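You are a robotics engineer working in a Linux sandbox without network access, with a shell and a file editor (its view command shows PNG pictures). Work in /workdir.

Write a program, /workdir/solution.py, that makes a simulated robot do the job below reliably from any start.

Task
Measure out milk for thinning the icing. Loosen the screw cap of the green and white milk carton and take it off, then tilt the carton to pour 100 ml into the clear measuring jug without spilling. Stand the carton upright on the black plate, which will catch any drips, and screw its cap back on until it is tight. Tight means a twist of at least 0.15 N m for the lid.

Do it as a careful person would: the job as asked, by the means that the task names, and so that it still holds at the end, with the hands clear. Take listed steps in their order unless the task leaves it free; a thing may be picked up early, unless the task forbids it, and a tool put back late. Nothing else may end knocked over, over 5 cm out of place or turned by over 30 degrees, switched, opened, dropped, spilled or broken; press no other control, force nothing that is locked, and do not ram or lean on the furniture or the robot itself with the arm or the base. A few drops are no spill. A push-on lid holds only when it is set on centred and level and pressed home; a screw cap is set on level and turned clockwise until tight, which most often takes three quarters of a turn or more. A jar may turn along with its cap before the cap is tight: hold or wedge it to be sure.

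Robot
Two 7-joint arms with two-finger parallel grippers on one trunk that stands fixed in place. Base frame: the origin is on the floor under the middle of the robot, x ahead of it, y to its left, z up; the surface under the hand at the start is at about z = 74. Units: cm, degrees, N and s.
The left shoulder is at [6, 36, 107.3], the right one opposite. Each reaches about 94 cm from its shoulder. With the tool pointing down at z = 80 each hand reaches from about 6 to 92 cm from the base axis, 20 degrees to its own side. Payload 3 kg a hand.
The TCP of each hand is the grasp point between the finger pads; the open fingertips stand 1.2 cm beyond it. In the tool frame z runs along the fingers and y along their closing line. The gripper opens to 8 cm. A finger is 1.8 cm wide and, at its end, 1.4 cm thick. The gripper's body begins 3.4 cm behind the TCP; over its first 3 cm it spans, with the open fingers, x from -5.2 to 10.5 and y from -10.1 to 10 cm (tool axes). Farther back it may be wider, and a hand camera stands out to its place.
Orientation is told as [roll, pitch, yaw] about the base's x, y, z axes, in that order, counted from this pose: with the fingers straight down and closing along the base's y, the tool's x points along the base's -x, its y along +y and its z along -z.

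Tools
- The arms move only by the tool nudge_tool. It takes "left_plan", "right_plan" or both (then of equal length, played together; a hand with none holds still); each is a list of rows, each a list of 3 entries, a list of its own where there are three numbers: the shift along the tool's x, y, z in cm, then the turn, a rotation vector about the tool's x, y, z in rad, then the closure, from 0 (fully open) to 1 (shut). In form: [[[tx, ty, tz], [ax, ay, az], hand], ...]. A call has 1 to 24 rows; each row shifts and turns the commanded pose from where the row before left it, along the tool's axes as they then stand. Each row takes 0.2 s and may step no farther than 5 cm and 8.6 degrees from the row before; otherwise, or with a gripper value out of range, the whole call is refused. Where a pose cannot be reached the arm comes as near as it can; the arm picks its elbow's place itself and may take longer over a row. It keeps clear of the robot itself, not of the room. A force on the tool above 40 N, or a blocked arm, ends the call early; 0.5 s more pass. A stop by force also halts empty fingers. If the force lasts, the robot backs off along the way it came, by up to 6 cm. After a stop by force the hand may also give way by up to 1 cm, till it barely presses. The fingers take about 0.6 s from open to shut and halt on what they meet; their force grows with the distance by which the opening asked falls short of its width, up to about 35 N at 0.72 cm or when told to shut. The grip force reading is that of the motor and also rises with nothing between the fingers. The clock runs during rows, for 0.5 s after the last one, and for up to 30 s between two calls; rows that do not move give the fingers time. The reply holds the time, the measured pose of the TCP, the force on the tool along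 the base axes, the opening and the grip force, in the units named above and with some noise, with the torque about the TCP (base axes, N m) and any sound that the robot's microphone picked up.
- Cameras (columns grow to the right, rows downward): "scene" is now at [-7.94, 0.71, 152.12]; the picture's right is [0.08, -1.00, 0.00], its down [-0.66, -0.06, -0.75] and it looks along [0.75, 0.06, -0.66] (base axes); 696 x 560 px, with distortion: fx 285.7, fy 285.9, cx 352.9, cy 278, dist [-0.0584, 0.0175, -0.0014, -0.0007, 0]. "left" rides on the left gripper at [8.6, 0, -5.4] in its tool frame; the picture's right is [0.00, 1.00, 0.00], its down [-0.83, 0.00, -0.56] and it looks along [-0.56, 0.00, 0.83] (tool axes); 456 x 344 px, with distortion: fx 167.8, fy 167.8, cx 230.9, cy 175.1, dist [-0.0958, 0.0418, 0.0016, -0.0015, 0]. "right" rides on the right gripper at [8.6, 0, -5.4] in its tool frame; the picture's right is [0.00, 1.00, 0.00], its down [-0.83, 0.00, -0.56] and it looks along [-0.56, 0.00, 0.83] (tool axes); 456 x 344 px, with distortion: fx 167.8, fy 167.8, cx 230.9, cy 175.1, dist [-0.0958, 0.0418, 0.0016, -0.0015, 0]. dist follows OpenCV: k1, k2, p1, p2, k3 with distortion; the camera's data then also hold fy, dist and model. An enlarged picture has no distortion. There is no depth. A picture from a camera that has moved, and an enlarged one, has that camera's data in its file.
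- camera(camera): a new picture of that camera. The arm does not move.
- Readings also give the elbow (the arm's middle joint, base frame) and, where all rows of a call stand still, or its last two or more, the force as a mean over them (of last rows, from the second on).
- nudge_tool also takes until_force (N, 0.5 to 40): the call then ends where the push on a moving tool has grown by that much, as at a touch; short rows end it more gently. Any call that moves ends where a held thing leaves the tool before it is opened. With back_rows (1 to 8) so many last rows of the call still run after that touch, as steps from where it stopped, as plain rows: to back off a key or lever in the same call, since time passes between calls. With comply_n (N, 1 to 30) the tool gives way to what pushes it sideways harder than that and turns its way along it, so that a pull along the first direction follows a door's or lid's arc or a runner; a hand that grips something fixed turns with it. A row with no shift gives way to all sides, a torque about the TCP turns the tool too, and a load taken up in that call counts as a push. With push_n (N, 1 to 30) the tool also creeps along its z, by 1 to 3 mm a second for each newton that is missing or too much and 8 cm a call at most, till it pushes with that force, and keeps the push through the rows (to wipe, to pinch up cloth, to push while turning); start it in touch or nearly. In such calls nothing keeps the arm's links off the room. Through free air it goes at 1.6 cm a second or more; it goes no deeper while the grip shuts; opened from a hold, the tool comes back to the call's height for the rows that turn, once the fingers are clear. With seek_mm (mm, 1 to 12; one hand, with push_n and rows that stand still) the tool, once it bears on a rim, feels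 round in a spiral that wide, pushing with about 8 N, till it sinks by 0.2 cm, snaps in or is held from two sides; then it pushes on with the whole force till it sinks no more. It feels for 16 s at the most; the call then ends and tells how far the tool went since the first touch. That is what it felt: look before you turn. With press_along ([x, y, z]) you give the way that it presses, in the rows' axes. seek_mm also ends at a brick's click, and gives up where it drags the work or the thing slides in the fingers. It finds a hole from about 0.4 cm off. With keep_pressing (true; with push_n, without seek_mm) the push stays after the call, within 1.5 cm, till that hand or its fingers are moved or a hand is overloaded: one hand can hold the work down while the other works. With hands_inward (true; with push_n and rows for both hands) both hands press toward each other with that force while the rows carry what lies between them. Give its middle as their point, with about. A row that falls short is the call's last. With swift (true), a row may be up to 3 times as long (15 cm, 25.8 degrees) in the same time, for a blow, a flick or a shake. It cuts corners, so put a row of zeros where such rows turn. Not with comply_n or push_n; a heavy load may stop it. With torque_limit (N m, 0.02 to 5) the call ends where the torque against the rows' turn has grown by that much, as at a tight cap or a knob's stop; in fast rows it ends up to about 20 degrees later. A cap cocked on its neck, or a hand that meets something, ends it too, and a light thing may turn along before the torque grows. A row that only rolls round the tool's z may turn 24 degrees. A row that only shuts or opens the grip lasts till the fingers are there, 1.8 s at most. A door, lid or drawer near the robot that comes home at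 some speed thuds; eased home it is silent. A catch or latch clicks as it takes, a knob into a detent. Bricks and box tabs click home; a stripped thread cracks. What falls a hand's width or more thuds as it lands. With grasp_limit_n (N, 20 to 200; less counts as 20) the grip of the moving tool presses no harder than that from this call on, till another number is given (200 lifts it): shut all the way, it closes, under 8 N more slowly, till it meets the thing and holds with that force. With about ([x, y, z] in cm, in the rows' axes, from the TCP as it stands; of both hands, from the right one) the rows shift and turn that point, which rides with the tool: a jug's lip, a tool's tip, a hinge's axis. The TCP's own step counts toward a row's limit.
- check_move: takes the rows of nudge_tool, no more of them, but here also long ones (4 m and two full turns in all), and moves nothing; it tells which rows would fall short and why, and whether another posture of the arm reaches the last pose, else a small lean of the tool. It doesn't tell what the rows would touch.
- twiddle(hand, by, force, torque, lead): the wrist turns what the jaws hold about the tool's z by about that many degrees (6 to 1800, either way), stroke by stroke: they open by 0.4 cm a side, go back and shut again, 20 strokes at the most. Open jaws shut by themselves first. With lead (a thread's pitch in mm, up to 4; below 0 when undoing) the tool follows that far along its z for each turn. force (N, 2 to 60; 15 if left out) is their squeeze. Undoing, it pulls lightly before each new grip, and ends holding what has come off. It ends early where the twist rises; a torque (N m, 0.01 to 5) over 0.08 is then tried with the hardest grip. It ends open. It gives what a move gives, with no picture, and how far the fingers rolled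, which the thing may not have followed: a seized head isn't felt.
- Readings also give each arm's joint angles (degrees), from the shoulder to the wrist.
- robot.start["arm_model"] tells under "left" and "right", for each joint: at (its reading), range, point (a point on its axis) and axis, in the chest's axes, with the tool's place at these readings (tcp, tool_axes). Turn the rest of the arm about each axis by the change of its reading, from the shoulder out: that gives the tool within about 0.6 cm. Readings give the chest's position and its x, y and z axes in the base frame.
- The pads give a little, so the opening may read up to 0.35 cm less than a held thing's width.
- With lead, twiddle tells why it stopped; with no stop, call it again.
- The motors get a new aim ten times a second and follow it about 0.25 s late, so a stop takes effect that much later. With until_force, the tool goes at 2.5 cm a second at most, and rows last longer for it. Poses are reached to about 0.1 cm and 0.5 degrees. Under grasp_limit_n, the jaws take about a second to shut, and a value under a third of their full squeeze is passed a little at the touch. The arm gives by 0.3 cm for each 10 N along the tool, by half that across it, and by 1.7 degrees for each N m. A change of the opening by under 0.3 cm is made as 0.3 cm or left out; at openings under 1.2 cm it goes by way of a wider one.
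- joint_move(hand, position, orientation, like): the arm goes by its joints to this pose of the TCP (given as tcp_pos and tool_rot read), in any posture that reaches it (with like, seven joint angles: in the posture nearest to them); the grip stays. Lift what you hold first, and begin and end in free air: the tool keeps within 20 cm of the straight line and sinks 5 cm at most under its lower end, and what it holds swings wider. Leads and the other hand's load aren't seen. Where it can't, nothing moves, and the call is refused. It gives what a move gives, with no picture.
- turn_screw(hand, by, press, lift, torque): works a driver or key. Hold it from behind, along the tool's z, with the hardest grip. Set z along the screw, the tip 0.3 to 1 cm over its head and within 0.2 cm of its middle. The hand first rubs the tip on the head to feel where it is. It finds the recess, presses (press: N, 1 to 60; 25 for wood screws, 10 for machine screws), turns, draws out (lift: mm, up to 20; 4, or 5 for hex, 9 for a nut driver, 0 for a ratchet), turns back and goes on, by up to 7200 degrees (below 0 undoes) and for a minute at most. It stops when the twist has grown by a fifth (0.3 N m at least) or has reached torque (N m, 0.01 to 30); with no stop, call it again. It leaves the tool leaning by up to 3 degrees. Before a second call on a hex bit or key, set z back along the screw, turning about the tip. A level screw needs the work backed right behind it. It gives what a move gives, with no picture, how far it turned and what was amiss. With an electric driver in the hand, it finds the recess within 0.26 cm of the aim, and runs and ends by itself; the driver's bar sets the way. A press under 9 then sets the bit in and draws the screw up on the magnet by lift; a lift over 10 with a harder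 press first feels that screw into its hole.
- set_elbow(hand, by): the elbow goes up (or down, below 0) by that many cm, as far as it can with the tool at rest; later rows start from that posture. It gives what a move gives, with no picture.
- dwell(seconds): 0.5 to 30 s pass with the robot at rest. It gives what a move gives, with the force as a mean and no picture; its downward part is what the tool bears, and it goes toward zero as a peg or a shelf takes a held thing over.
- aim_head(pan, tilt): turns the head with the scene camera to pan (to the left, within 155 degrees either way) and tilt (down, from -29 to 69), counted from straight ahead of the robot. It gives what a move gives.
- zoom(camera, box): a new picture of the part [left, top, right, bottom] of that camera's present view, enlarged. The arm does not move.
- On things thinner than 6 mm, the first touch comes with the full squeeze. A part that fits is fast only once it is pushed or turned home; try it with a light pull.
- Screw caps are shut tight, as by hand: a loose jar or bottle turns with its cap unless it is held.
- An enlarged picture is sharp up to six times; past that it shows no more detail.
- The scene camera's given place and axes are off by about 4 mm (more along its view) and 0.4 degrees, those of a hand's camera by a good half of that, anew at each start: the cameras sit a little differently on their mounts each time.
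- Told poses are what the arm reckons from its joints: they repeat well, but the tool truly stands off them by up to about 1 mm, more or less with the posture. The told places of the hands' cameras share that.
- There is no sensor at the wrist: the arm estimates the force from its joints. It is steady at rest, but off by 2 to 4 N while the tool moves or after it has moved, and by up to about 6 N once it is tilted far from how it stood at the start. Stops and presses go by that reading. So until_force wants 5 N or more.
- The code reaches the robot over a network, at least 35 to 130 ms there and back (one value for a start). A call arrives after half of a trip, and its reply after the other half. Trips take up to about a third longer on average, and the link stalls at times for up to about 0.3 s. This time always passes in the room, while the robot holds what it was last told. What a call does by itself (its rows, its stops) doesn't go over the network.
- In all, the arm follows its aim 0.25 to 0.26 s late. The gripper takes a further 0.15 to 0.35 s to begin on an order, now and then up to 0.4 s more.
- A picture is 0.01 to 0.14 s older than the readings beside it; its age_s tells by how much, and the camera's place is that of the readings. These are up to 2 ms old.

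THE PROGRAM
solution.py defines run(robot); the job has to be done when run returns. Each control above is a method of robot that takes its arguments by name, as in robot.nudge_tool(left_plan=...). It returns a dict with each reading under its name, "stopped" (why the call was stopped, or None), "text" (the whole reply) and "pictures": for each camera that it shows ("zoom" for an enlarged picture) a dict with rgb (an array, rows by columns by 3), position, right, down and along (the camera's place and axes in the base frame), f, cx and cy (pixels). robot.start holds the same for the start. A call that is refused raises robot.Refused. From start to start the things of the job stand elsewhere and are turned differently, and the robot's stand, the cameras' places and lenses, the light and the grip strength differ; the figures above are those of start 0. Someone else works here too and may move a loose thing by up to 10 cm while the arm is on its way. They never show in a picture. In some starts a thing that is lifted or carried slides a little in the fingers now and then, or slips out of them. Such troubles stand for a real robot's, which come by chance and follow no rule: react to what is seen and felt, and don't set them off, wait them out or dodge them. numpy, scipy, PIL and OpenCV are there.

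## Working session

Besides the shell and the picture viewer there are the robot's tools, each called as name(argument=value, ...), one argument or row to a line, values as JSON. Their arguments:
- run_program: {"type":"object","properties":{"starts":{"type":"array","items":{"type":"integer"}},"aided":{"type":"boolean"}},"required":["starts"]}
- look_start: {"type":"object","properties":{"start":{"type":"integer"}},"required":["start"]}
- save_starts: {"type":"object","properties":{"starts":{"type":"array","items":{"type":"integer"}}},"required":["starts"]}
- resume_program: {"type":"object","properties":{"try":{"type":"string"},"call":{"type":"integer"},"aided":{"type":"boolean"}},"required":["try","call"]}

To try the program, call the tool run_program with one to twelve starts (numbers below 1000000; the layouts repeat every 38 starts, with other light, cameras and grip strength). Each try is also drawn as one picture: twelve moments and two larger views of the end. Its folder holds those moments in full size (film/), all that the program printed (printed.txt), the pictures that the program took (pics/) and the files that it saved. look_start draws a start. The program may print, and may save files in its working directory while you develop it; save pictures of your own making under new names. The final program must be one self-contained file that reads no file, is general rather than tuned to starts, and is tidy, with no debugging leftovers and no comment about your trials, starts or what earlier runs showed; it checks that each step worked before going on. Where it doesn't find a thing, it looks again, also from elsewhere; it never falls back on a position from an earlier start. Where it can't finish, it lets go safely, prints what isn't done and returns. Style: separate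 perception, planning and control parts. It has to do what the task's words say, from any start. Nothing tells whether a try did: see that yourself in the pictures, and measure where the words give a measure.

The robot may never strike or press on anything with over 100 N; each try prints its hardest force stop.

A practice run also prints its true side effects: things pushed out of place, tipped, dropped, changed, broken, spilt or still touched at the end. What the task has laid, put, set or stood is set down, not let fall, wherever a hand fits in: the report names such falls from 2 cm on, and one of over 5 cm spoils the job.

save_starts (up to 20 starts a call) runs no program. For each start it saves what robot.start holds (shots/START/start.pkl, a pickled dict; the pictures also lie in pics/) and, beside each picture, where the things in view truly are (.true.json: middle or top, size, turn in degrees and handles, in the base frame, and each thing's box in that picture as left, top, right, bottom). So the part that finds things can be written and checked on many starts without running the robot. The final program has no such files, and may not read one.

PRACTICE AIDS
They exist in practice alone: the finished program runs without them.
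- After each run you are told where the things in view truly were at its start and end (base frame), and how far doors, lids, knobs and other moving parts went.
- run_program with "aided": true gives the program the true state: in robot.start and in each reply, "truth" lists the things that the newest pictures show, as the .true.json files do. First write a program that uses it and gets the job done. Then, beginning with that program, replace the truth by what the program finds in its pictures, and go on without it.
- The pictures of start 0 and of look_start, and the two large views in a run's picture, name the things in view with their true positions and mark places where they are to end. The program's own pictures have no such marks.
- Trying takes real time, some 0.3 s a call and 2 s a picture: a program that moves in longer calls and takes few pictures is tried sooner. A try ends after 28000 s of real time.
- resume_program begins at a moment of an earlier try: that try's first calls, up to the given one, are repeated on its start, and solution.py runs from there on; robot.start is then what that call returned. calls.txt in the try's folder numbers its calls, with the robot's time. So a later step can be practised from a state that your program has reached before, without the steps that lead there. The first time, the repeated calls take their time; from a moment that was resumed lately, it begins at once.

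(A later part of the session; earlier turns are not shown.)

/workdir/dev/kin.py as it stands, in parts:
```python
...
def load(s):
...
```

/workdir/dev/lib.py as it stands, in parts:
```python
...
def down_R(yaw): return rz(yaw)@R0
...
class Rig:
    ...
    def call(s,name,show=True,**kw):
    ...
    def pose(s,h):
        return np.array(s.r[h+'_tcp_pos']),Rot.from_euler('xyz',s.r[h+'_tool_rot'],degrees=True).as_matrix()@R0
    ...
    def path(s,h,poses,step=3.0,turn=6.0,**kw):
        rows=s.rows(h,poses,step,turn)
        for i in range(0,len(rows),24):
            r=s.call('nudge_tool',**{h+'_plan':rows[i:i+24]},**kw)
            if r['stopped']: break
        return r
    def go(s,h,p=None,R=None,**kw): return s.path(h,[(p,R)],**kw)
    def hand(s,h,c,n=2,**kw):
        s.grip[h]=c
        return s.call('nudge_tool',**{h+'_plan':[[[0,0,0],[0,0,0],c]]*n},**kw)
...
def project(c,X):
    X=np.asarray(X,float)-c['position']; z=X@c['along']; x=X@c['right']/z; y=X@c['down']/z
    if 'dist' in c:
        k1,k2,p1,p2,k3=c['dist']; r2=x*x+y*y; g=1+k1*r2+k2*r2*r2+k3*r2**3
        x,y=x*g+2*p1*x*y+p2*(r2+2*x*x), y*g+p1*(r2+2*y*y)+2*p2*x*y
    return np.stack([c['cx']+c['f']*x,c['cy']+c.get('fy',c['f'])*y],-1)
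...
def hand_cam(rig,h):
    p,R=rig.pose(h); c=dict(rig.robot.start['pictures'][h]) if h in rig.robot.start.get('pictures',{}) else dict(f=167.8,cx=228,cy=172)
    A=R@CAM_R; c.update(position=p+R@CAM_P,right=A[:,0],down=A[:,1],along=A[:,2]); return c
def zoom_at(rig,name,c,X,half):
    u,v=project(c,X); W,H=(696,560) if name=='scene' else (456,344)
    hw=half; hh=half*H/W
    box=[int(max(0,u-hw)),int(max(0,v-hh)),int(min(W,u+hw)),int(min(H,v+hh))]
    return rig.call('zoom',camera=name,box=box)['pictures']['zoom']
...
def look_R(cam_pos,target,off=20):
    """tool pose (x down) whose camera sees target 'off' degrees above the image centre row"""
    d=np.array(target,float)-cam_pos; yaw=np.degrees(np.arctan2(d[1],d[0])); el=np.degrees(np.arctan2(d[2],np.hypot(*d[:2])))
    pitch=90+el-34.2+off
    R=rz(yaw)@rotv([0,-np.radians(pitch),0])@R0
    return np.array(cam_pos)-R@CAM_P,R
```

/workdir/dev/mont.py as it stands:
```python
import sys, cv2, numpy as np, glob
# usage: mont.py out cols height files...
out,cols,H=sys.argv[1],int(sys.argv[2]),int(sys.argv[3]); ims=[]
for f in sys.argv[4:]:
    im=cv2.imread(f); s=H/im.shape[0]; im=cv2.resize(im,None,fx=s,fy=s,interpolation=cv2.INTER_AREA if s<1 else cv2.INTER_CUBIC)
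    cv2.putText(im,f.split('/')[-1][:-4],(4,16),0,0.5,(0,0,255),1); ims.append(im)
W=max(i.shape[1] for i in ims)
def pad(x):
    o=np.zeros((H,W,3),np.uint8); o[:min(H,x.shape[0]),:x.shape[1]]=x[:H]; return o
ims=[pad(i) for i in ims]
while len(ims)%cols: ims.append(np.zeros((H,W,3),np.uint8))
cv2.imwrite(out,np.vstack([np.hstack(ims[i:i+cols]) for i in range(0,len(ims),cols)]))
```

View /workdir/tmp/a.png

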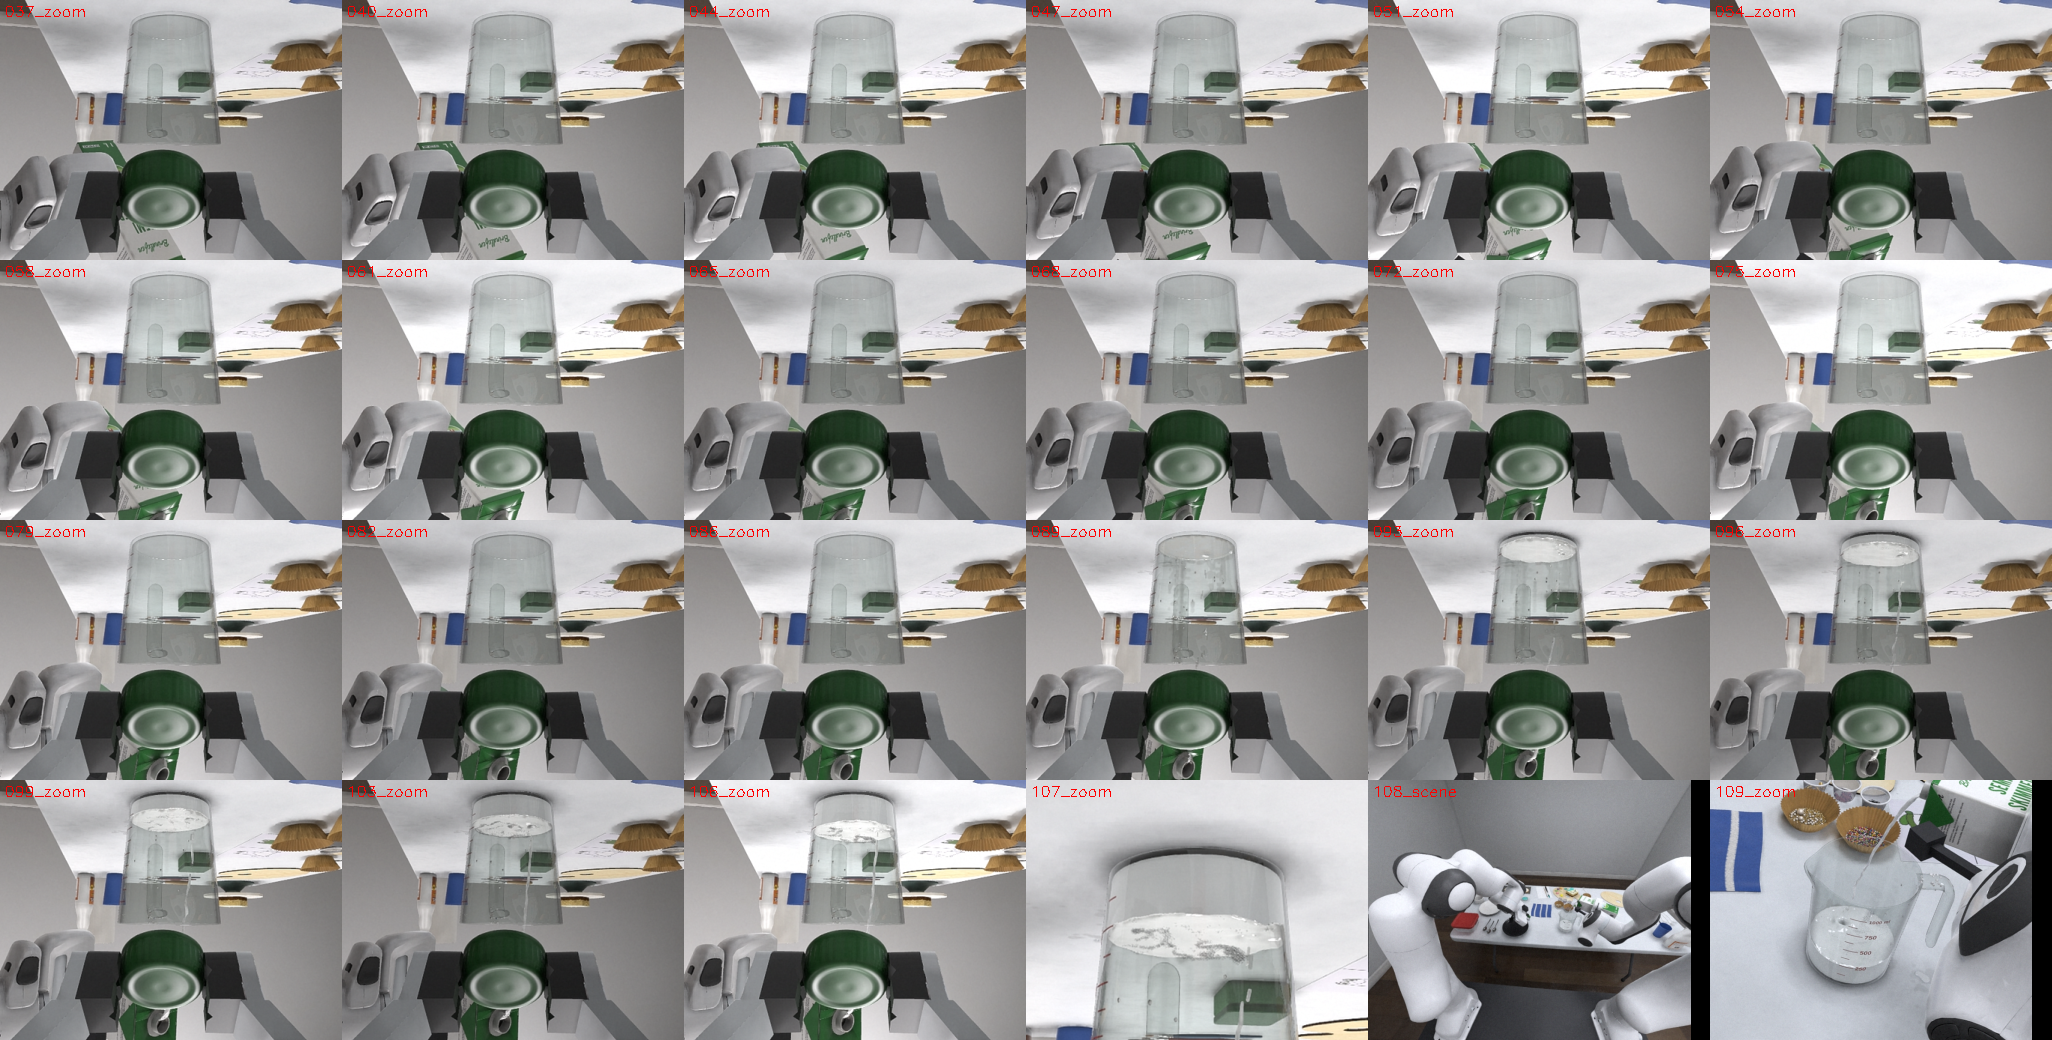

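```bash
cd /workdir; python3 dev/mont.py tmp/a.png 3 520 runs/007_start0/pics/{089,093,096,106,107,109}_zoom.png; grep -n TRUTH runs/007_start0/printed.txt | cut -c1-100 | sed -n '1~2p'; grep -n 'right' runs/007_start0/printed.txt | sed -n 6,10p | cut -c1-200
```

```text
16:  TRUTH [('milk carton', [[56.0, -31.5, 98.5], -28.0, 50, [88.2, 108.8]]), ('lid', [[54.3, 7.6, 8
24:  TRUTH [('milk carton', [[55.8, -32.0, 98.1], -29.0, 54, [88.3, 107.9]]), ('lid', [[54.3, 7.6, 8
32:  TRUTH [('milk carton', [[55.6, -32.3, 97.9], -29.0, 58, [88.7, 107.2]]), ('lid', [[54.3, 7.6, 8
40:  TRUTH [('milk carton', [[55.4, -32.6, 97.9], -29.0, 62, [89.3, 106.6]]), ('lid', [[54.4, 7.6, 8
48:  TRUTH [('milk carton', [[55.3, -33.0, 98.2], -29.0, 66, [90.1, 106.2]]), ('lid', [[54.3, 7.6, 8
56:  TRUTH [('milk carton', [[55.2, -33.1, 98.3], -29.0, 70, [91.0, 105.6]]), ('lid', [[54.3, 7.6, 8
64:  TRUTH [('milk carton', [[55.2, -33.2, 98.6], -29.0, 74, [92.0, 105.2]]), ('lid', [[54.3, 7.6, 8
72:  TRUTH [('milk carton', [[55.2, -33.4, 98.9], -29.0, 78, [93.0, 104.8]]), ('lid', [[54.3, 7.6, 8
80:  TRUTH [('milk carton', [[55.1, -33.5, 99.2], -29.0, 82, [94.1, 104.2]]), ('lid', [[54.3, 7.6, 8
88:  TRUTH [('milk carton', [[55.1, -33.5, 99.7], -29.0, 86, [95.4, 104.0]]), ('lid', [[54.3, 7.6, 8
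96:  TRUTH [('milk carton', [[55.2, -33.5, 100.2], -30.0, 90, [96.7, 103.7]]), ('lid', [[54.3, 7.6, 
10:nudge_tool t 65.4 right [59.42, -23.11, 101.78] [-34.8, 90.0, 120.5] q [32.1, 4.3, -3.5, 144.4, -122.3, 71.7, -25.9] F [-1.2, -0.2, -10.9] M [0.21, 0.53, -0.18] o 6.82 35.3 
12:nudge_tool t 74.1 right [55.61, -31.03, 98.69] [89.9, 42.3, -115.0] q [28.1, 0.6, -7.4, 155.3, -131.6, 73.3, -65.4] F [-1.6, 0.5, -8.9] M [0.41, 0.69, -0.01] o 6.82 35.1 
13:nudge_tool t 75.5 right [55.54, -31.15, 98.49] [90.2, 40.1, -114.8] q [28.1, 1.0, -7.3, 155.5, -131.8, 73.9, -67.2] F [-1.1, -0.7, -10.2] M [0.46, 0.61, 0.02] o 6.82 35.2 
15:dwell t 77.1 right [55.54, -31.16, 98.54] [90.2, 40.1, -114.9] q [28.1, 0.9, -7.3, 155.5, -131.8, 73.8, -67.2] F [-2.16, -0.86, -9.42] M [0.5, 0.61, -0.03] o 6.82 34.9 
17:nudge_tool t 78.6 right [55.34, -31.36, 98.39] [89.9, 37.9, -115.0] q [27.9, 0.7, -7.4, 155.9, -132.1, 73.6, -69.2] F [-1.4, -1.3, -8.9] M [0.44, 0.65, 0.11] o 6.82 34.8 
```

View /workdir/tmp/a.png

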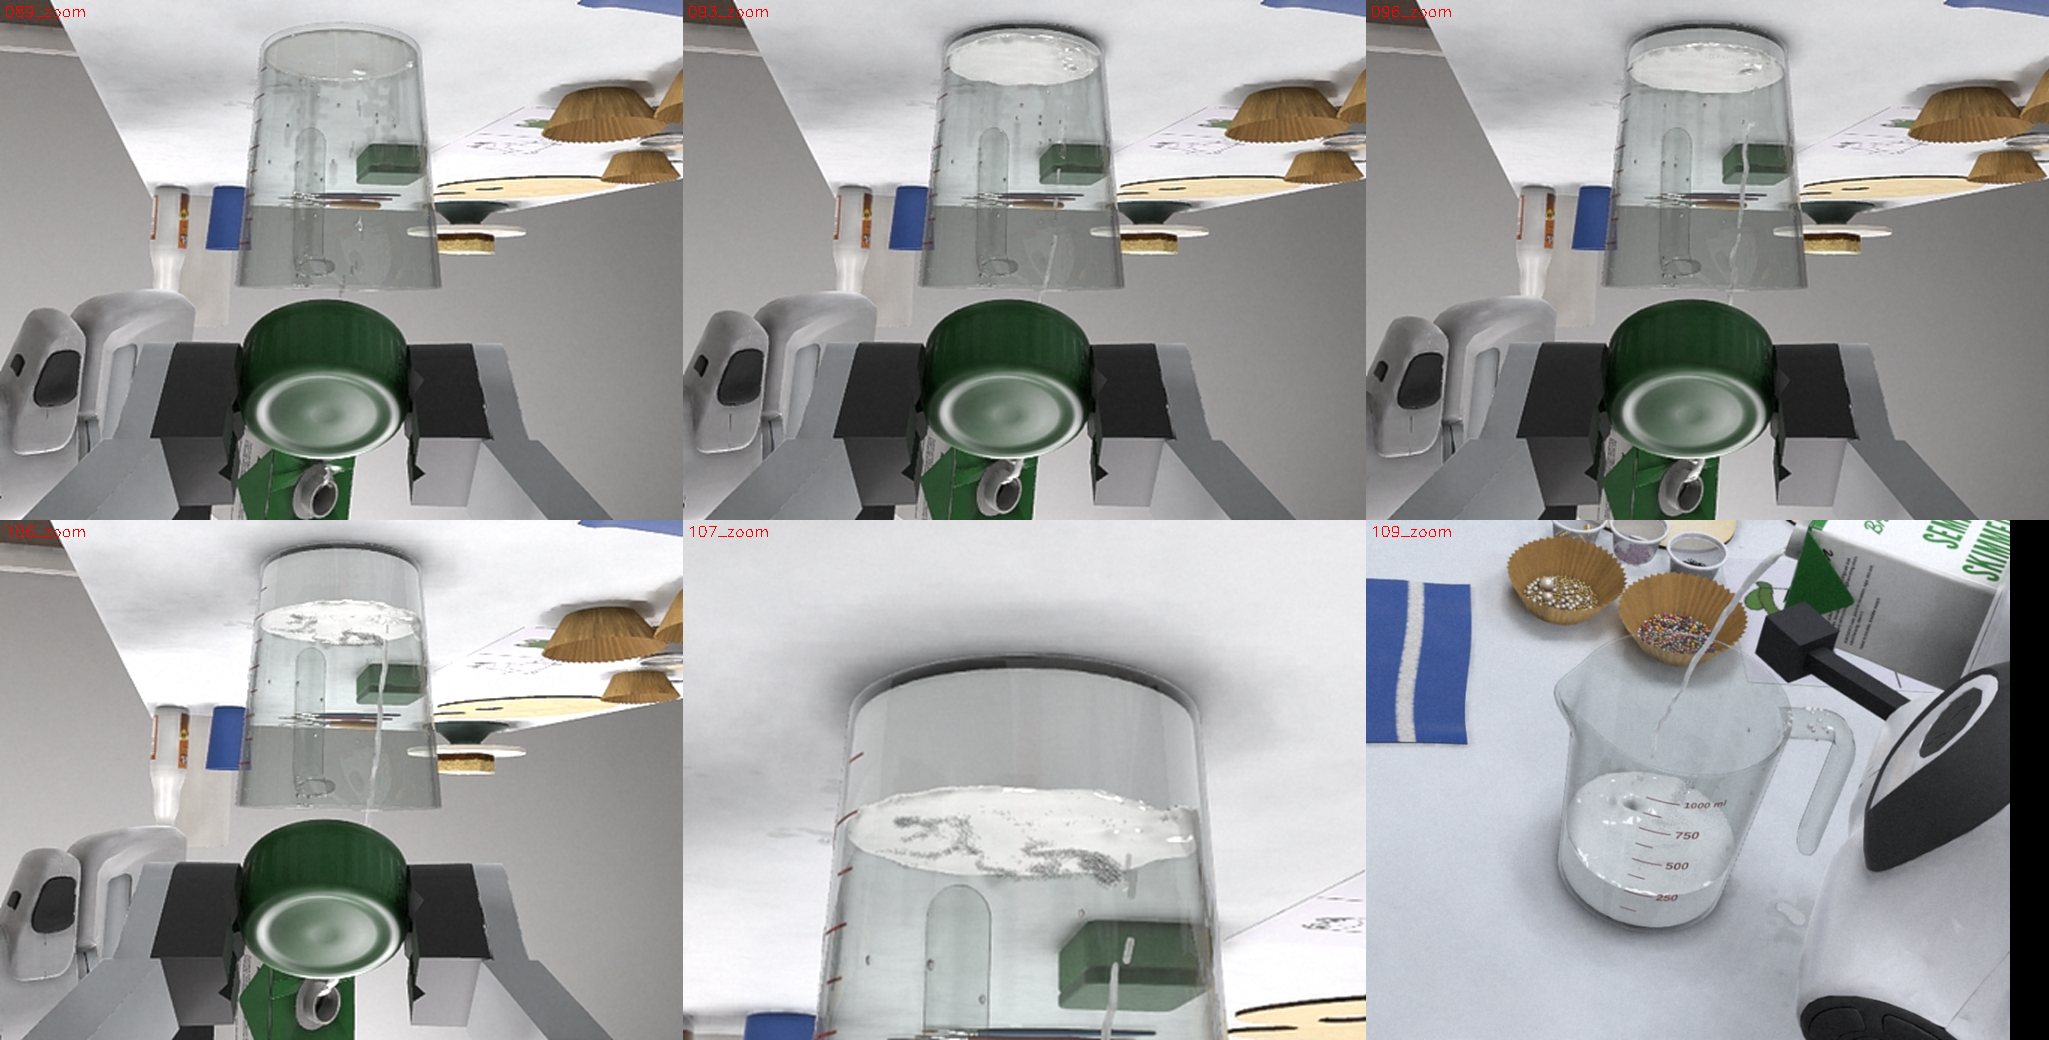

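```bash
cd /workdir; ls runs/007_start0/pics/*.png | head -8; python3 dev/mont.py tmp/a.png 3 440 $(ls runs/007_start0/pics/*.png | head -6 | tail -5) runs/007_start0/pics/086_zoom.png; cat runs/007_start0/calls.txt | sed -n 13,30p | tr '\n' ';'
```

```text
runs/007_start0/pics/019_left.png
runs/007_start0/pics/031_left.png
runs/007_start0/pics/032_zoom.png
runs/007_start0/pics/037_zoom.png
runs/007_start0/pics/040_zoom.png
runs/007_start0/pics/044_zoom.png
runs/007_start0/pics/047_zoom.png
runs/007_start0/pics/051_zoom.png
13 51.5 s camera;14 54.4 s nudge_tool;15 56.0 s dwell;16 57.2 s nudge_tool;17 58.8 s dwell;18 61.2 s nudge_tool;19 62.8 s dwell;20 65.4 s nudge_tool;21 69.6 s nudge_tool;22 69.7 s camera;23 69.8 s zoom;24 74.1 s nudge_tool;25 75.5 s nudge_tool;26 77.1 s dwell;27 77.2 s zoom;28 78.6 s nudge_tool;29 80.2 s dwell;30 80.3 s zoom;
```

View /workdir/tmp/a.png

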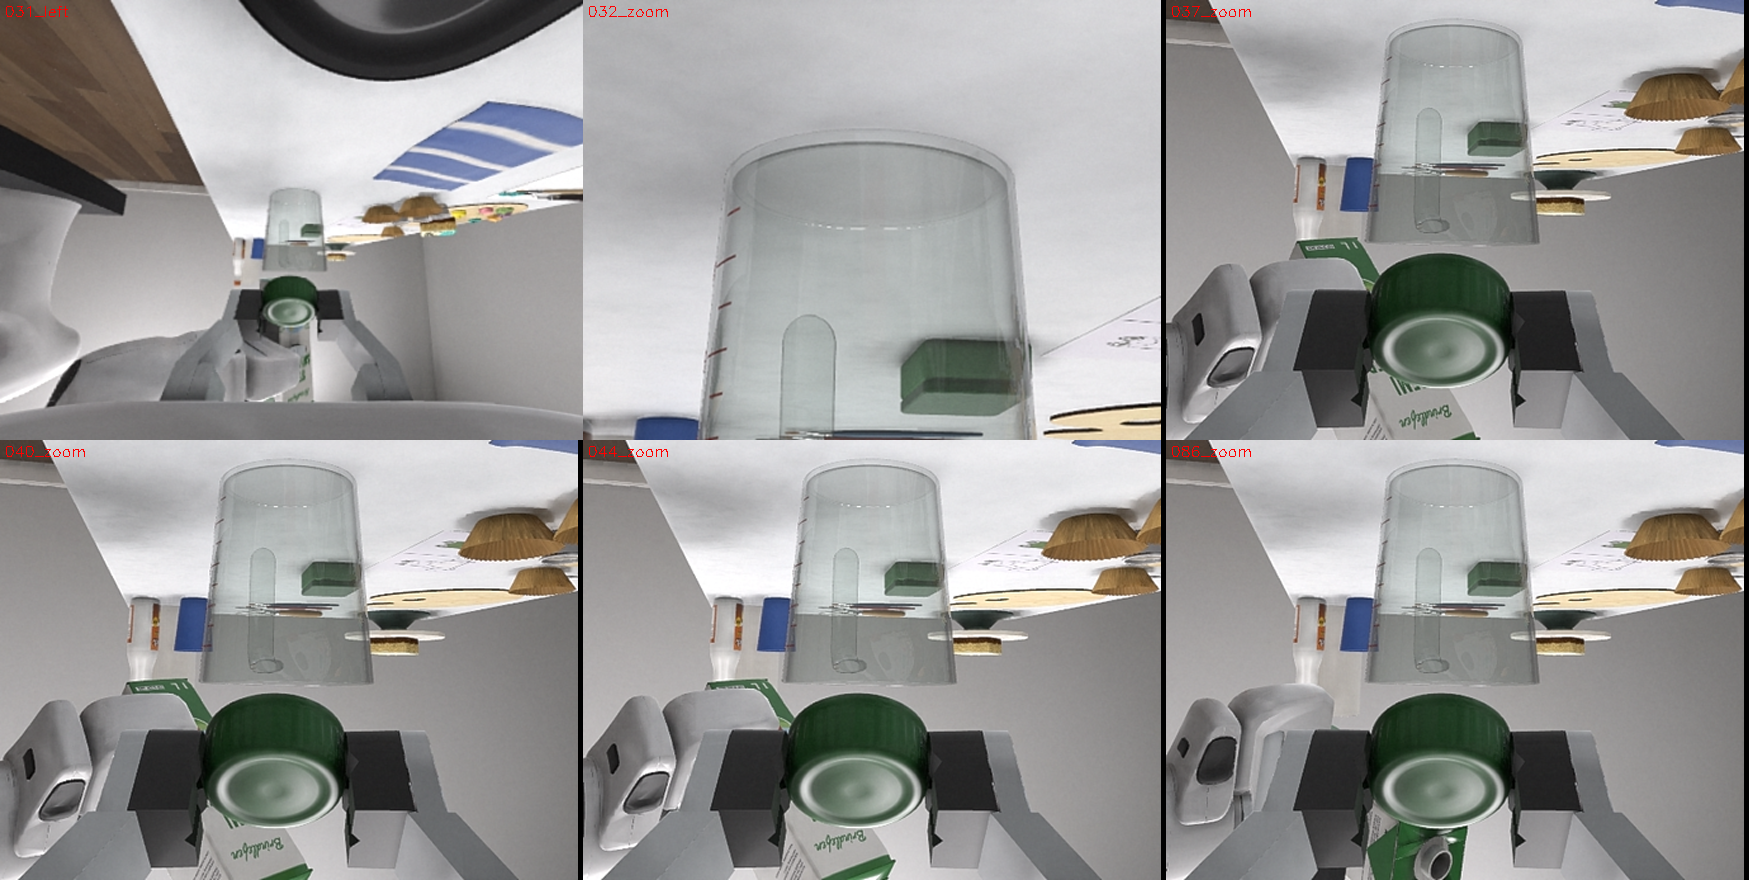

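```bash
cd /workdir; cat > dev/e5.py <<'EOF'
def run(robot):
    g=Rig(robot)
    J=np.array([60.9,-20.8,74.]); C=np.array([56,-3.6,74.]); P=np.array([57.7,18.1,74])
    out=[]
    def shot(h,X,half):
        z=zoom_at(g,h,hand_cam(g,h),X,half); out.append(z); return z
    # from above
    g.go('right',[69,-20.8,108],down_R(0)); shot('right',J+[0,0,8],75)
    g.go('left',[66,18,100],down_R(0)); shot('left',P,70)
    g.go('left',[64,-3.6,112],down_R(0)); shot('left',C+[0,0,22],45)
    g.go('left',[50,25,115],down_R(0))
    # from the front
    for cp,tg,half in (([35,-24,90],J+[0,0,7],70),([37,-24,83],J+[0,0,2.5],40)):
        p,R=look_R(np.array(cp,float),tg,-5); g.path('right',[([45,-24,108],R),(p,R)] if cp[2]==90 else [(p,R)]); shot('right',tg,half)
    g.go('right',[45,-30,110],down_R(0))
    p,R=look_R(np.array([36,8,96.]),C+[0,0,22],0); g.path('left',[([42,10,112],R),(p,R)]); shot('left',C+[0,0,22],45)
    p,R=look_R(np.array([36,20,83.]),P+[0,0,1],-5); g.path('left',[(p,R)]); shot('left',P+[0,0,1],100)
    g.go('left',[50,25,105],down_R(0)); g.hand('left',1,n=4)
    for r in (0,4,5.5,7,8.5):
        g.go('left',[P[0],P[1]+r,78.5],down_R(0)); g.call('nudge_tool',left_plan=[[[0,0,0.25],[0,0,0],1]]*16,until_force=6)
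        p,R=g.pose('left'); g.go('left',p+[0,0,2])
    print('end')
EOF
cat dev/lib.py dev/e5.py > solution.py
```

```text
(no output)
```

run_program(
  starts=[0],
)

```text
start 0: the program ran to its end; ended at 56 s after 33 calls; force stops 0; side effects: none; picture: runs/008_start0/film.png
truly, at the start (base frame, cm): milk carton middle [56.0, -3.6, 85.6], turned 13.0 degrees; measuring jug middle [60.8, -22.5, 81.2], turned -93.0 degrees; side plate middle [57.7, 18.1, 75.0], turned -179.0 degrees; lid middle [56.0, -3.6, 97.1], turned 13.0 degrees
truly, at the end (base frame, cm): milk carton middle [56.0, -3.6, 85.6], turned 13.0 degrees; measuring jug middle [60.8, -22.5, 81.2], turned -93.0 degrees; side plate middle [57.7, 18.1, 75.0], turned 180.0 degrees; teaspoon middle [58.0, 33.5, 74.7], turned -180.0 degrees; teaspoon middle [56.2, 37.1, 74.7], turned 178.0 degrees; teaspoon middle [58.4, 40.7, 74.7], turned 176.0 degrees; lid middle [56.0, -3.6, 97.1], turned 13.0 degrees; side plate middle [78.0, 44.0, 75.0], turned 90.0 degrees; take-home box middle [56.0, 55.5, 77.4], turned 90.0 degrees; lid middle [56.0, 55.5, 80.6], turned 90.0 degrees; pan of yellow food paint middle [92.8, 29.7, 74.7], turned 115.0 degrees; wiping cloth middle [79.2, -1.3, 74.1], its own corners [[87.6, -10.2, 74.2], [88.1, 6.7, 74.2], [71.3, 7.4, 74.1], [70.8, -9.5, 74.1]], 100% lying open; pan of teal food paint middle [93.4, 15.0, 74.7], turned 78.0 degrees; pan of pink food paint middle [96.0, 23.2, 74.7], turned 98.0 degrees; baking case of rainbow sprinkles middle [82.4, -24.7, 75.5], turned 90.0 degrees; table sponge middle [73.7, -51.5, 75.6]
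.0 27.4 
nudge_tool t 43.1 left [57.66, 23.59, 78.53] [0.1, -0.2, 0.2] q [-106.3, -50.5, 122.9, 124.4, 66.1, 44.9, -28.4] F [2.0, -1.4, -2.2] M [0.2, 0.11, 0.07] o 0.0 27.6 
nudge_tool t 46.3 left [57.72, 23.64, 75.84] [0.2, -0.1, 0.2] q [-108.8, -53.4, 126.2, 122.7, 69.2, 43.6, -29.9] F [1.0, 0.2, 1.2] M [-0.08, 0.16, 0.11] o 0.0 27.5 stopped in row 13 (left hand): the force on the tool changed by as much as was asked; the commanded pose now lies on the row's line, as far along as the tool got
   >> ["stopped in row 13 (left hand): the force on the tool changed by as much as was asked; the commanded pose now lies on the row's line, as far along as the tool got"]
nudge_tool t 47.1 left [57.73, 23.64, 77.78] [0.2, -0.2, 0.2] q [-106.9, -51.5, 123.7, 124.0, 67.1, 44.7, -28.9] F [1.4, 0.9, -1.3] M [-0.14, 0.07, 0.2] o 0.0 27.3 
nudge_tool t 48.0 left [57.68, 25.09, 78.51] [-0.4, 0.3, -0.4] q [-107.7, -50.5, 122.7, 124.7, 66.5, 45.6, -31.1] F [2.3, -0.7, 0.4] M [0.1, 0.29, 0.29] o 0.0 27.1 
nudge_tool t 50.6 left [57.64, 25.1, 76.55] [-0.1, 0.1, -0.2] q [-109.3, -52.5, 125.1, 123.8, 68.9, 44.3, -32.1] F [0.4, -0.4, 2.1] M [-0.06, 0.05, 0.02] o 0.0 27.1 stopped in row 10 (left hand): the force on the tool changed by as much as was asked; the commanded pose now lies on the row's line, as far along as the tool got
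   >> ["stopped in row 10 (left hand): the force on the tool changed by as much as was asked; the commanded pose now lies on the row's line, as far along as the tool got"]
nudge_tool t 51.4 left [57.62, 25.11, 78.52] [-0.2, 0.1, -0.3] q [-107.4, -50.6, 122.5, 124.9, 66.7, 45.4, -31.1] F [1.5, 1.9, -1.0] M [-0.36, 0.06, 0.2] o 0.0 27.3 
nudge_tool t 52.2 left [57.79, 26.58, 78.5] [0.3, 0.2, 0.2] q [-108.4, -51.0, 122.1, 125.1, 66.6, 45.5, -31.8] F [1.2, -0.5, 0.4] M [0.04, -0.07, 0.03] o 0.0 27.1 
nudge_tool t 54.8 left [57.76, 26.69, 76.79] [0.5, 0.1, 0.2] q [-110.0, -52.8, 124.3, 124.2, 68.7, 44.5, -33.0] F [-0.3, 2.3, 4.3] M [-0.09, 0.0, -0.02] o 0.0 26.8 stopped in row 10 (left hand): the force on the tool changed by as much as was asked; the commanded pose now lies on the row's line, as far along as the tool got
   >> ["stopped in row 10 (left hand): the force on the tool changed by as much as was asked; the commanded pose now lies on the row's line, as far along as the tool got"]
nudge_tool t 55.6 left [57.73, 26.64, 78.61] [0.3, 0.2, 0.2] q [-108.2, -51.0, 121.9, 125.3, 66.7, 45.7, -31.9] F [0.0, 0.2, -2.1] M [-0.12, -0.01, -0.02] o 0.0 27.4 
end
```

```bash
cd /workdir; grep -v '>>' runs/008_start0/printed.txt | cut -c1-170 | head -24; python3 dev/mont.py tmp/a.png 4 400 $(ls runs/008_start0/pics/*.png | tail -n +4)
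```

```text
nudge_tool t 1.8 right [69.0, -20.76, 108.11] [-0.1, 0.0, 0.0] q [9.2, 17.4, 5.1, 93.9, -1.7, 68.8, 14.7] F [-0.7, -0.8, 0.8] M [0.26, -0.14, -0.03] o 8.01 0.1 
nudge_tool t 4.3 left [66.0, 18.03, 99.88] [0.0, 0.1, 0.0] q [7.2, 17.7, 10.4, 106.1, -3.8, 56.6, 19.1] F [1.8, 1.9, -0.1] M [-0.35, 0.28, 0.19] o 8.01 0.1 
nudge_tool t 6.8 left [64.01, -3.59, 111.99] [0.1, 0.0, 0.1] q [23.3, 28.9, 15.4, 71.7, -7.6, 80.4, 38.2] F [1.4, 1.4, -0.8] M [-0.13, 0.17, 0.2] o 8.01 0.0 
nudge_tool t 9.7 left [50.08, 25.01, 114.99] [-0.1, -0.1, -0.1] q [8.2, -19.1, 5.1, 127.2, 1.9, 71.7, 12.4] F [0.7, -1.1, 0.0] M [0.06, -0.01, 0.04] o 8.01 0.0 
nudge_tool t 13.7 right [45.03, -22.61, 90.01] [0.2, -31.9, 6.6] q [-56.6, -8.6, 81.2, 170.1, 5.3, -19.2, 14.6] F [0.3, -0.6, -0.9] M [0.11, 0.21, 0.09] o 8.01 0.0 
nudge_tool t 15.4 right [46.58, -22.73, 85.41] [-0.3, -34.6, 7.9] q [-118.5, -17.7, 141.1, 166.1, 0.3, -33.0, 19.2] F [0.9, -1.1, -0.4] M [0.15, 0.29, 0.05] o 8.01 0.1 
nudge_tool t 17.0 right [46.22, -24.17, 90.33] [0.6, -27.6, 5.9] q [-90.2, 0.4, 123.4, 160.2, 67.0, -13.1, -42.1] F [0.0, -1.2, -0.2] M [0.09, 0.12, 0.09] o 8.01 0.0 
nudge_tool t 22.4 left [44.04, 3.36, 100.06] [-0.4, -56.0, -29.7] q [-34.1, -57.8, 88.1, 147.6, 134.4, 25.4, -78.3] F [2.0, 0.4, -0.8] M [-0.19, 0.19, -0.09] o 8.01 0.0 
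nudge_tool t 24.7 left [46.07, 19.11, 82.83] [0.3, -30.5, -5.4] q [-66.4, -51.1, 113.2, 148.3, 122.7, 23.3, -61.9] F [2.5, 1.1, -0.3] M [-0.2, 0.29, 0.14] o 8.01 0.1 
nudge_tool t 27.7 left [50.06, 24.96, 104.94] [-0.1, -0.1, -0.1] q [-60.8, -41.6, 66.7, 135.4, 40.8, 69.6, -17.5] F [0.4, 1.0, -0.3] M [-0.17, 0.08, 0.08] o 8.01 0.1 
nudge_tool t 30.7 left [50.04, 25.05, 104.94] [-0.2, -0.1, -0.1] q [-60.8, -41.6, 66.6, 135.5, 40.7, 69.5, -17.6] F [0.48, 0.95, -0.28] M [-0.17, 0.15, 0.15] o 0.0 27.3 
nudge_tool t 33.3 left [57.7, 18.18, 78.56] [-0.1, 0.0, -0.1] q [-103.4, -50.9, 124.3, 121.4, 64.3, 45.4, -21.7] F [0.8, 0.5, 0.9] M [-0.08, 0.21, 0.08] o 0.0 27.4 
nudge_tool t 36.5 left [57.65, 18.14, 75.84] [-0.1, -0.1, -0.1] q [-105.6, -53.6, 127.5, 120.0, 67.5, 43.8, -23.3] F [2.6, 0.1, 1.7] M [-0.16, 0.18, 0.18] o 0.0 27.1 stop
nudge_tool t 37.4 left [57.68, 18.22, 77.83] [-0.2, -0.2, -0.1] q [-103.8, -51.7, 125.0, 121.2, 65.5, 44.9, -22.5] F [1.7, 1.1, -0.7] M [-0.25, 0.15, 0.1] o 0.0 26.8 
nudge_tool t 38.4 left [57.63, 22.01, 78.56] [0.1, 0.4, 0.2] q [-105.5, -50.6, 123.3, 123.5, 65.0, 45.6, -26.1] F [1.2, -2.2, -1.5] M [0.28, 0.22, 0.06] o 0.0 27.0 
nudge_tool t 41.5 left [57.74, 22.04, 75.85] [0.2, 0.4, 0.2] q [-108.0, -53.5, 126.6, 121.8, 68.1, 44.2, -27.6] F [1.9, 0.0, 0.9] M [-0.01, 0.22, 0.17] o 0.0 26.8 stopped
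nudge_tool t 42.3 left [57.71, 22.04, 77.83] [0.1, 0.3, 0.2] q [-106.1, -51.6, 124.0, 122.9, 66.0, 45.3, -26.5] F [-0.6, -0.3, -1.3] M [-0.17, -0.06, 0.04] o 0.0 27.4 
nudge_tool t 43.1 left [57.66, 23.59, 78.53] [0.1, -0.2, 0.2] q [-106.3, -50.5, 122.9, 124.4, 66.1, 44.9, -28.4] F [2.0, -1.4, -2.2] M [0.2, 0.11, 0.07] o 0.0 27.6 
nudge_tool t 46.3 left [57.72, 23.64, 75.84] [0.2, -0.1, 0.2] q [-108.8, -53.4, 126.2, 122.7, 69.2, 43.6, -29.9] F [1.0, 0.2, 1.2] M [-0.08, 0.16, 0.11] o 0.0 27.5 stoppe
nudge_tool t 47.1 left [57.73, 23.64, 77.78] [0.2, -0.2, 0.2] q [-106.9, -51.5, 123.7, 124.0, 67.1, 44.7, -28.9] F [1.4, 0.9, -1.3] M [-0.14, 0.07, 0.2] o 0.0 27.3 
nudge_tool t 48.0 left [57.68, 25.09, 78.51] [-0.4, 0.3, -0.4] q [-107.7, -50.5, 122.7, 124.7, 66.5, 45.6, -31.1] F [2.3, -0.7, 0.4] M [0.1, 0.29, 0.29] o 0.0 27.1 
nudge_tool t 50.6 left [57.64, 25.1, 76.55] [-0.1, 0.1, -0.2] q [-109.3, -52.5, 125.1, 123.8, 68.9, 44.3, -32.1] F [0.4, -0.4, 2.1] M [-0.06, 0.05, 0.02] o 0.0 27.1 stopp
nudge_tool t 51.4 left [57.62, 25.11, 78.52] [-0.2, 0.1, -0.3] q [-107.4, -50.6, 122.5, 124.9, 66.7, 45.4, -31.1] F [1.5, 1.9, -1.0] M [-0.36, 0.06, 0.2] o 0.0 27.3 
nudge_tool t 52.2 left [57.79, 26.58, 78.5] [0.3, 0.2, 0.2] q [-108.4, -51.0, 122.1, 125.1, 66.6, 45.5, -31.8] F [1.2, -0.5, 0.4] M [0.04, -0.07, 0.03] o 0.0 27.1 
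```

View /workdir/tmp/a.png

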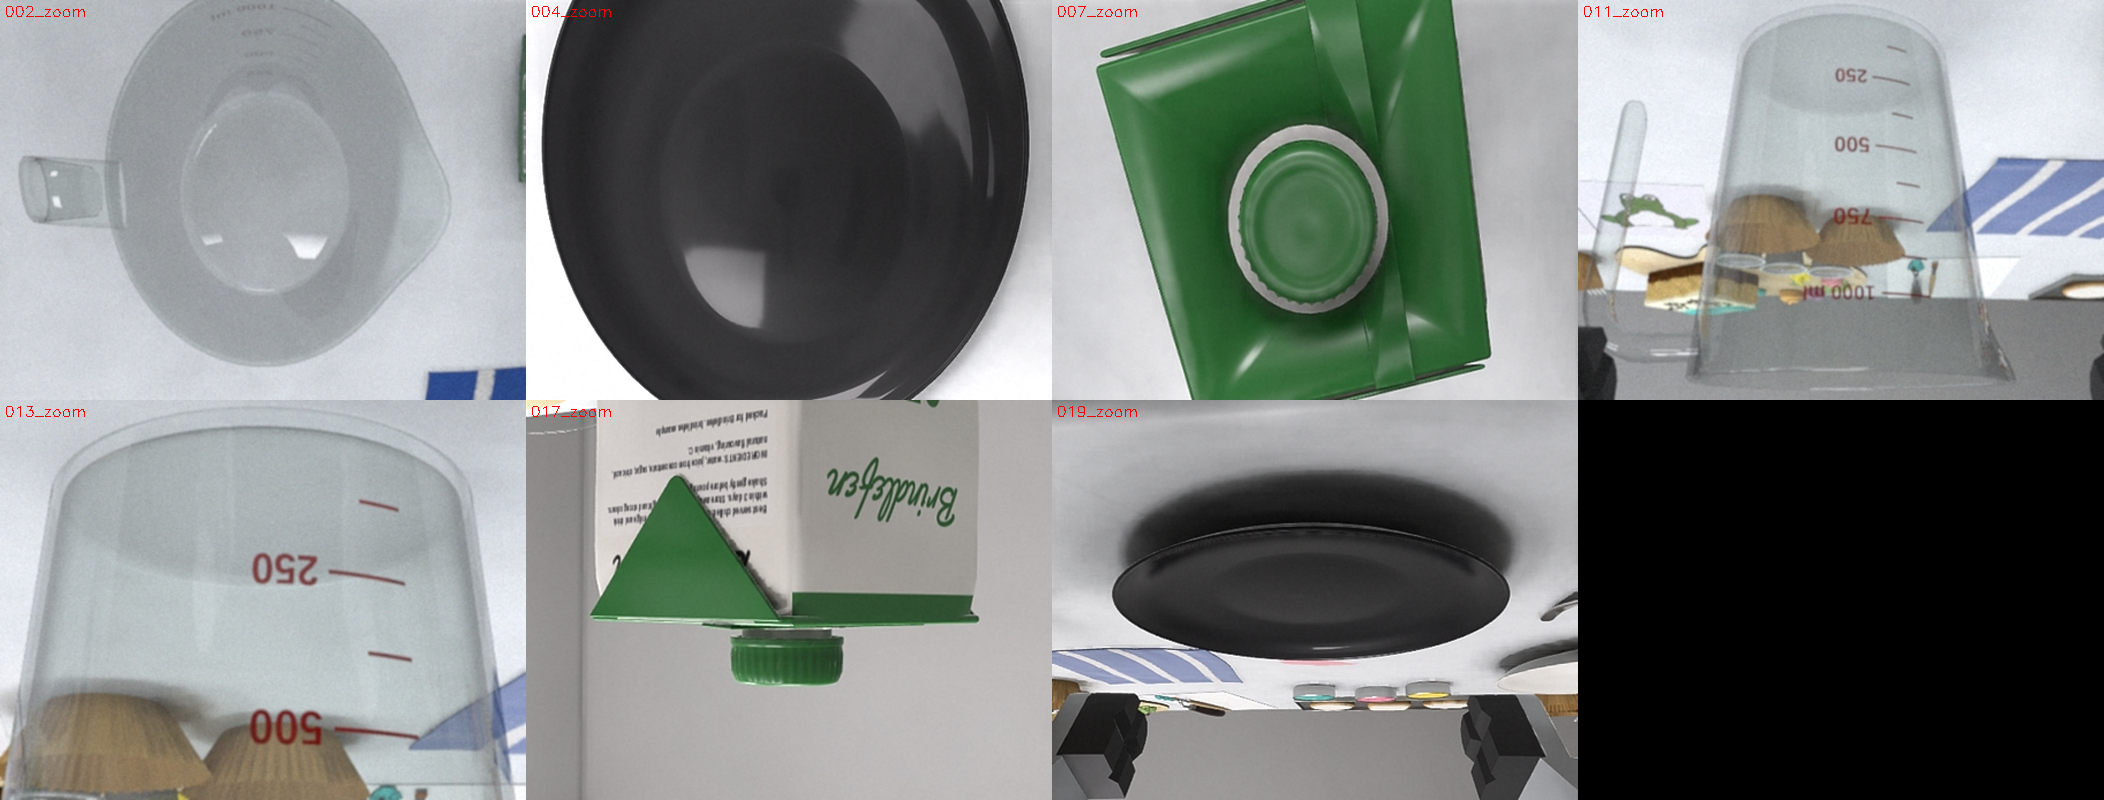

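```bash
cd /workdir; cat > dev/vis.py <<'EOF'
import numpy as np, cv2, json
from lib import project
np.set_printoptions(precision=3,suppress=True,linewidth=200)
def load_pic(f):
    c={k:(np.array(v) if isinstance(v,list) else v) for k,v in json.load(open(f+'.json')).items()}
    c['rgb']=cv2.imread(f+'.png')[:,:,::-1].copy(); return c
def circle(x,y,z,r,n=90):
    a=np.linspace(0,2*np.pi,n); return np.c_[x+r*np.cos(a),y+r*np.sin(a),np.full(n,z)]
def draw(c,curves,S=2,col=(255,0,0),gain=1):
    im=c['rgb'].astype(float); im=np.clip((im-im.mean())*gain+im.mean() if gain!=1 else im,0,255).astype(np.uint8)
    im=cv2.resize(im,None,fx=S,fy=S,interpolation=cv2.INTER_CUBIC)
    for X in curves:
        for u,v in (project(c,X)+0.5)*S-0.5:
            if abs(u)<1e4 and abs(v)<1e4: cv2.circle(im,(int(round(u)),int(round(v))),1,col,-1)
    return im[:,:,::-1].copy()
def ray(c,u,v):
    d=c['along']+(u-c['cx'])/c['f']*c['right']+(v-c['cy'])/c['f']*c['down']; return d/np.linalg.norm(d)
EOF
cat > dev/f1.py <<'EOF'
from vis import *
fs=['runs/008_start0/pics/002_zoom','runs/008_start0/pics/011_zoom','runs/008_start0/pics/013_zoom','runs/003_start0/pics/002_zoom']
ims=[]
x,y=60.9,-20.5
for f in fs:
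    c=load_pic('/workdir/'+f)
    S=2 if c['rgb'].shape[1]<500 else 1.31
    ims.append(draw(c,[circle(x,y,74,4.9),circle(x,y,88.5,6.0),circle(x,y,74.4,4.6)],S,gain=2)[:690,:910])
cv2.imwrite('/workdir/tmp/a.png',np.vstack([np.hstack(ims[:2]),np.hstack(ims[2:])]))
EOF
cd dev; python3 f1.py
```

```text
(no output)
```

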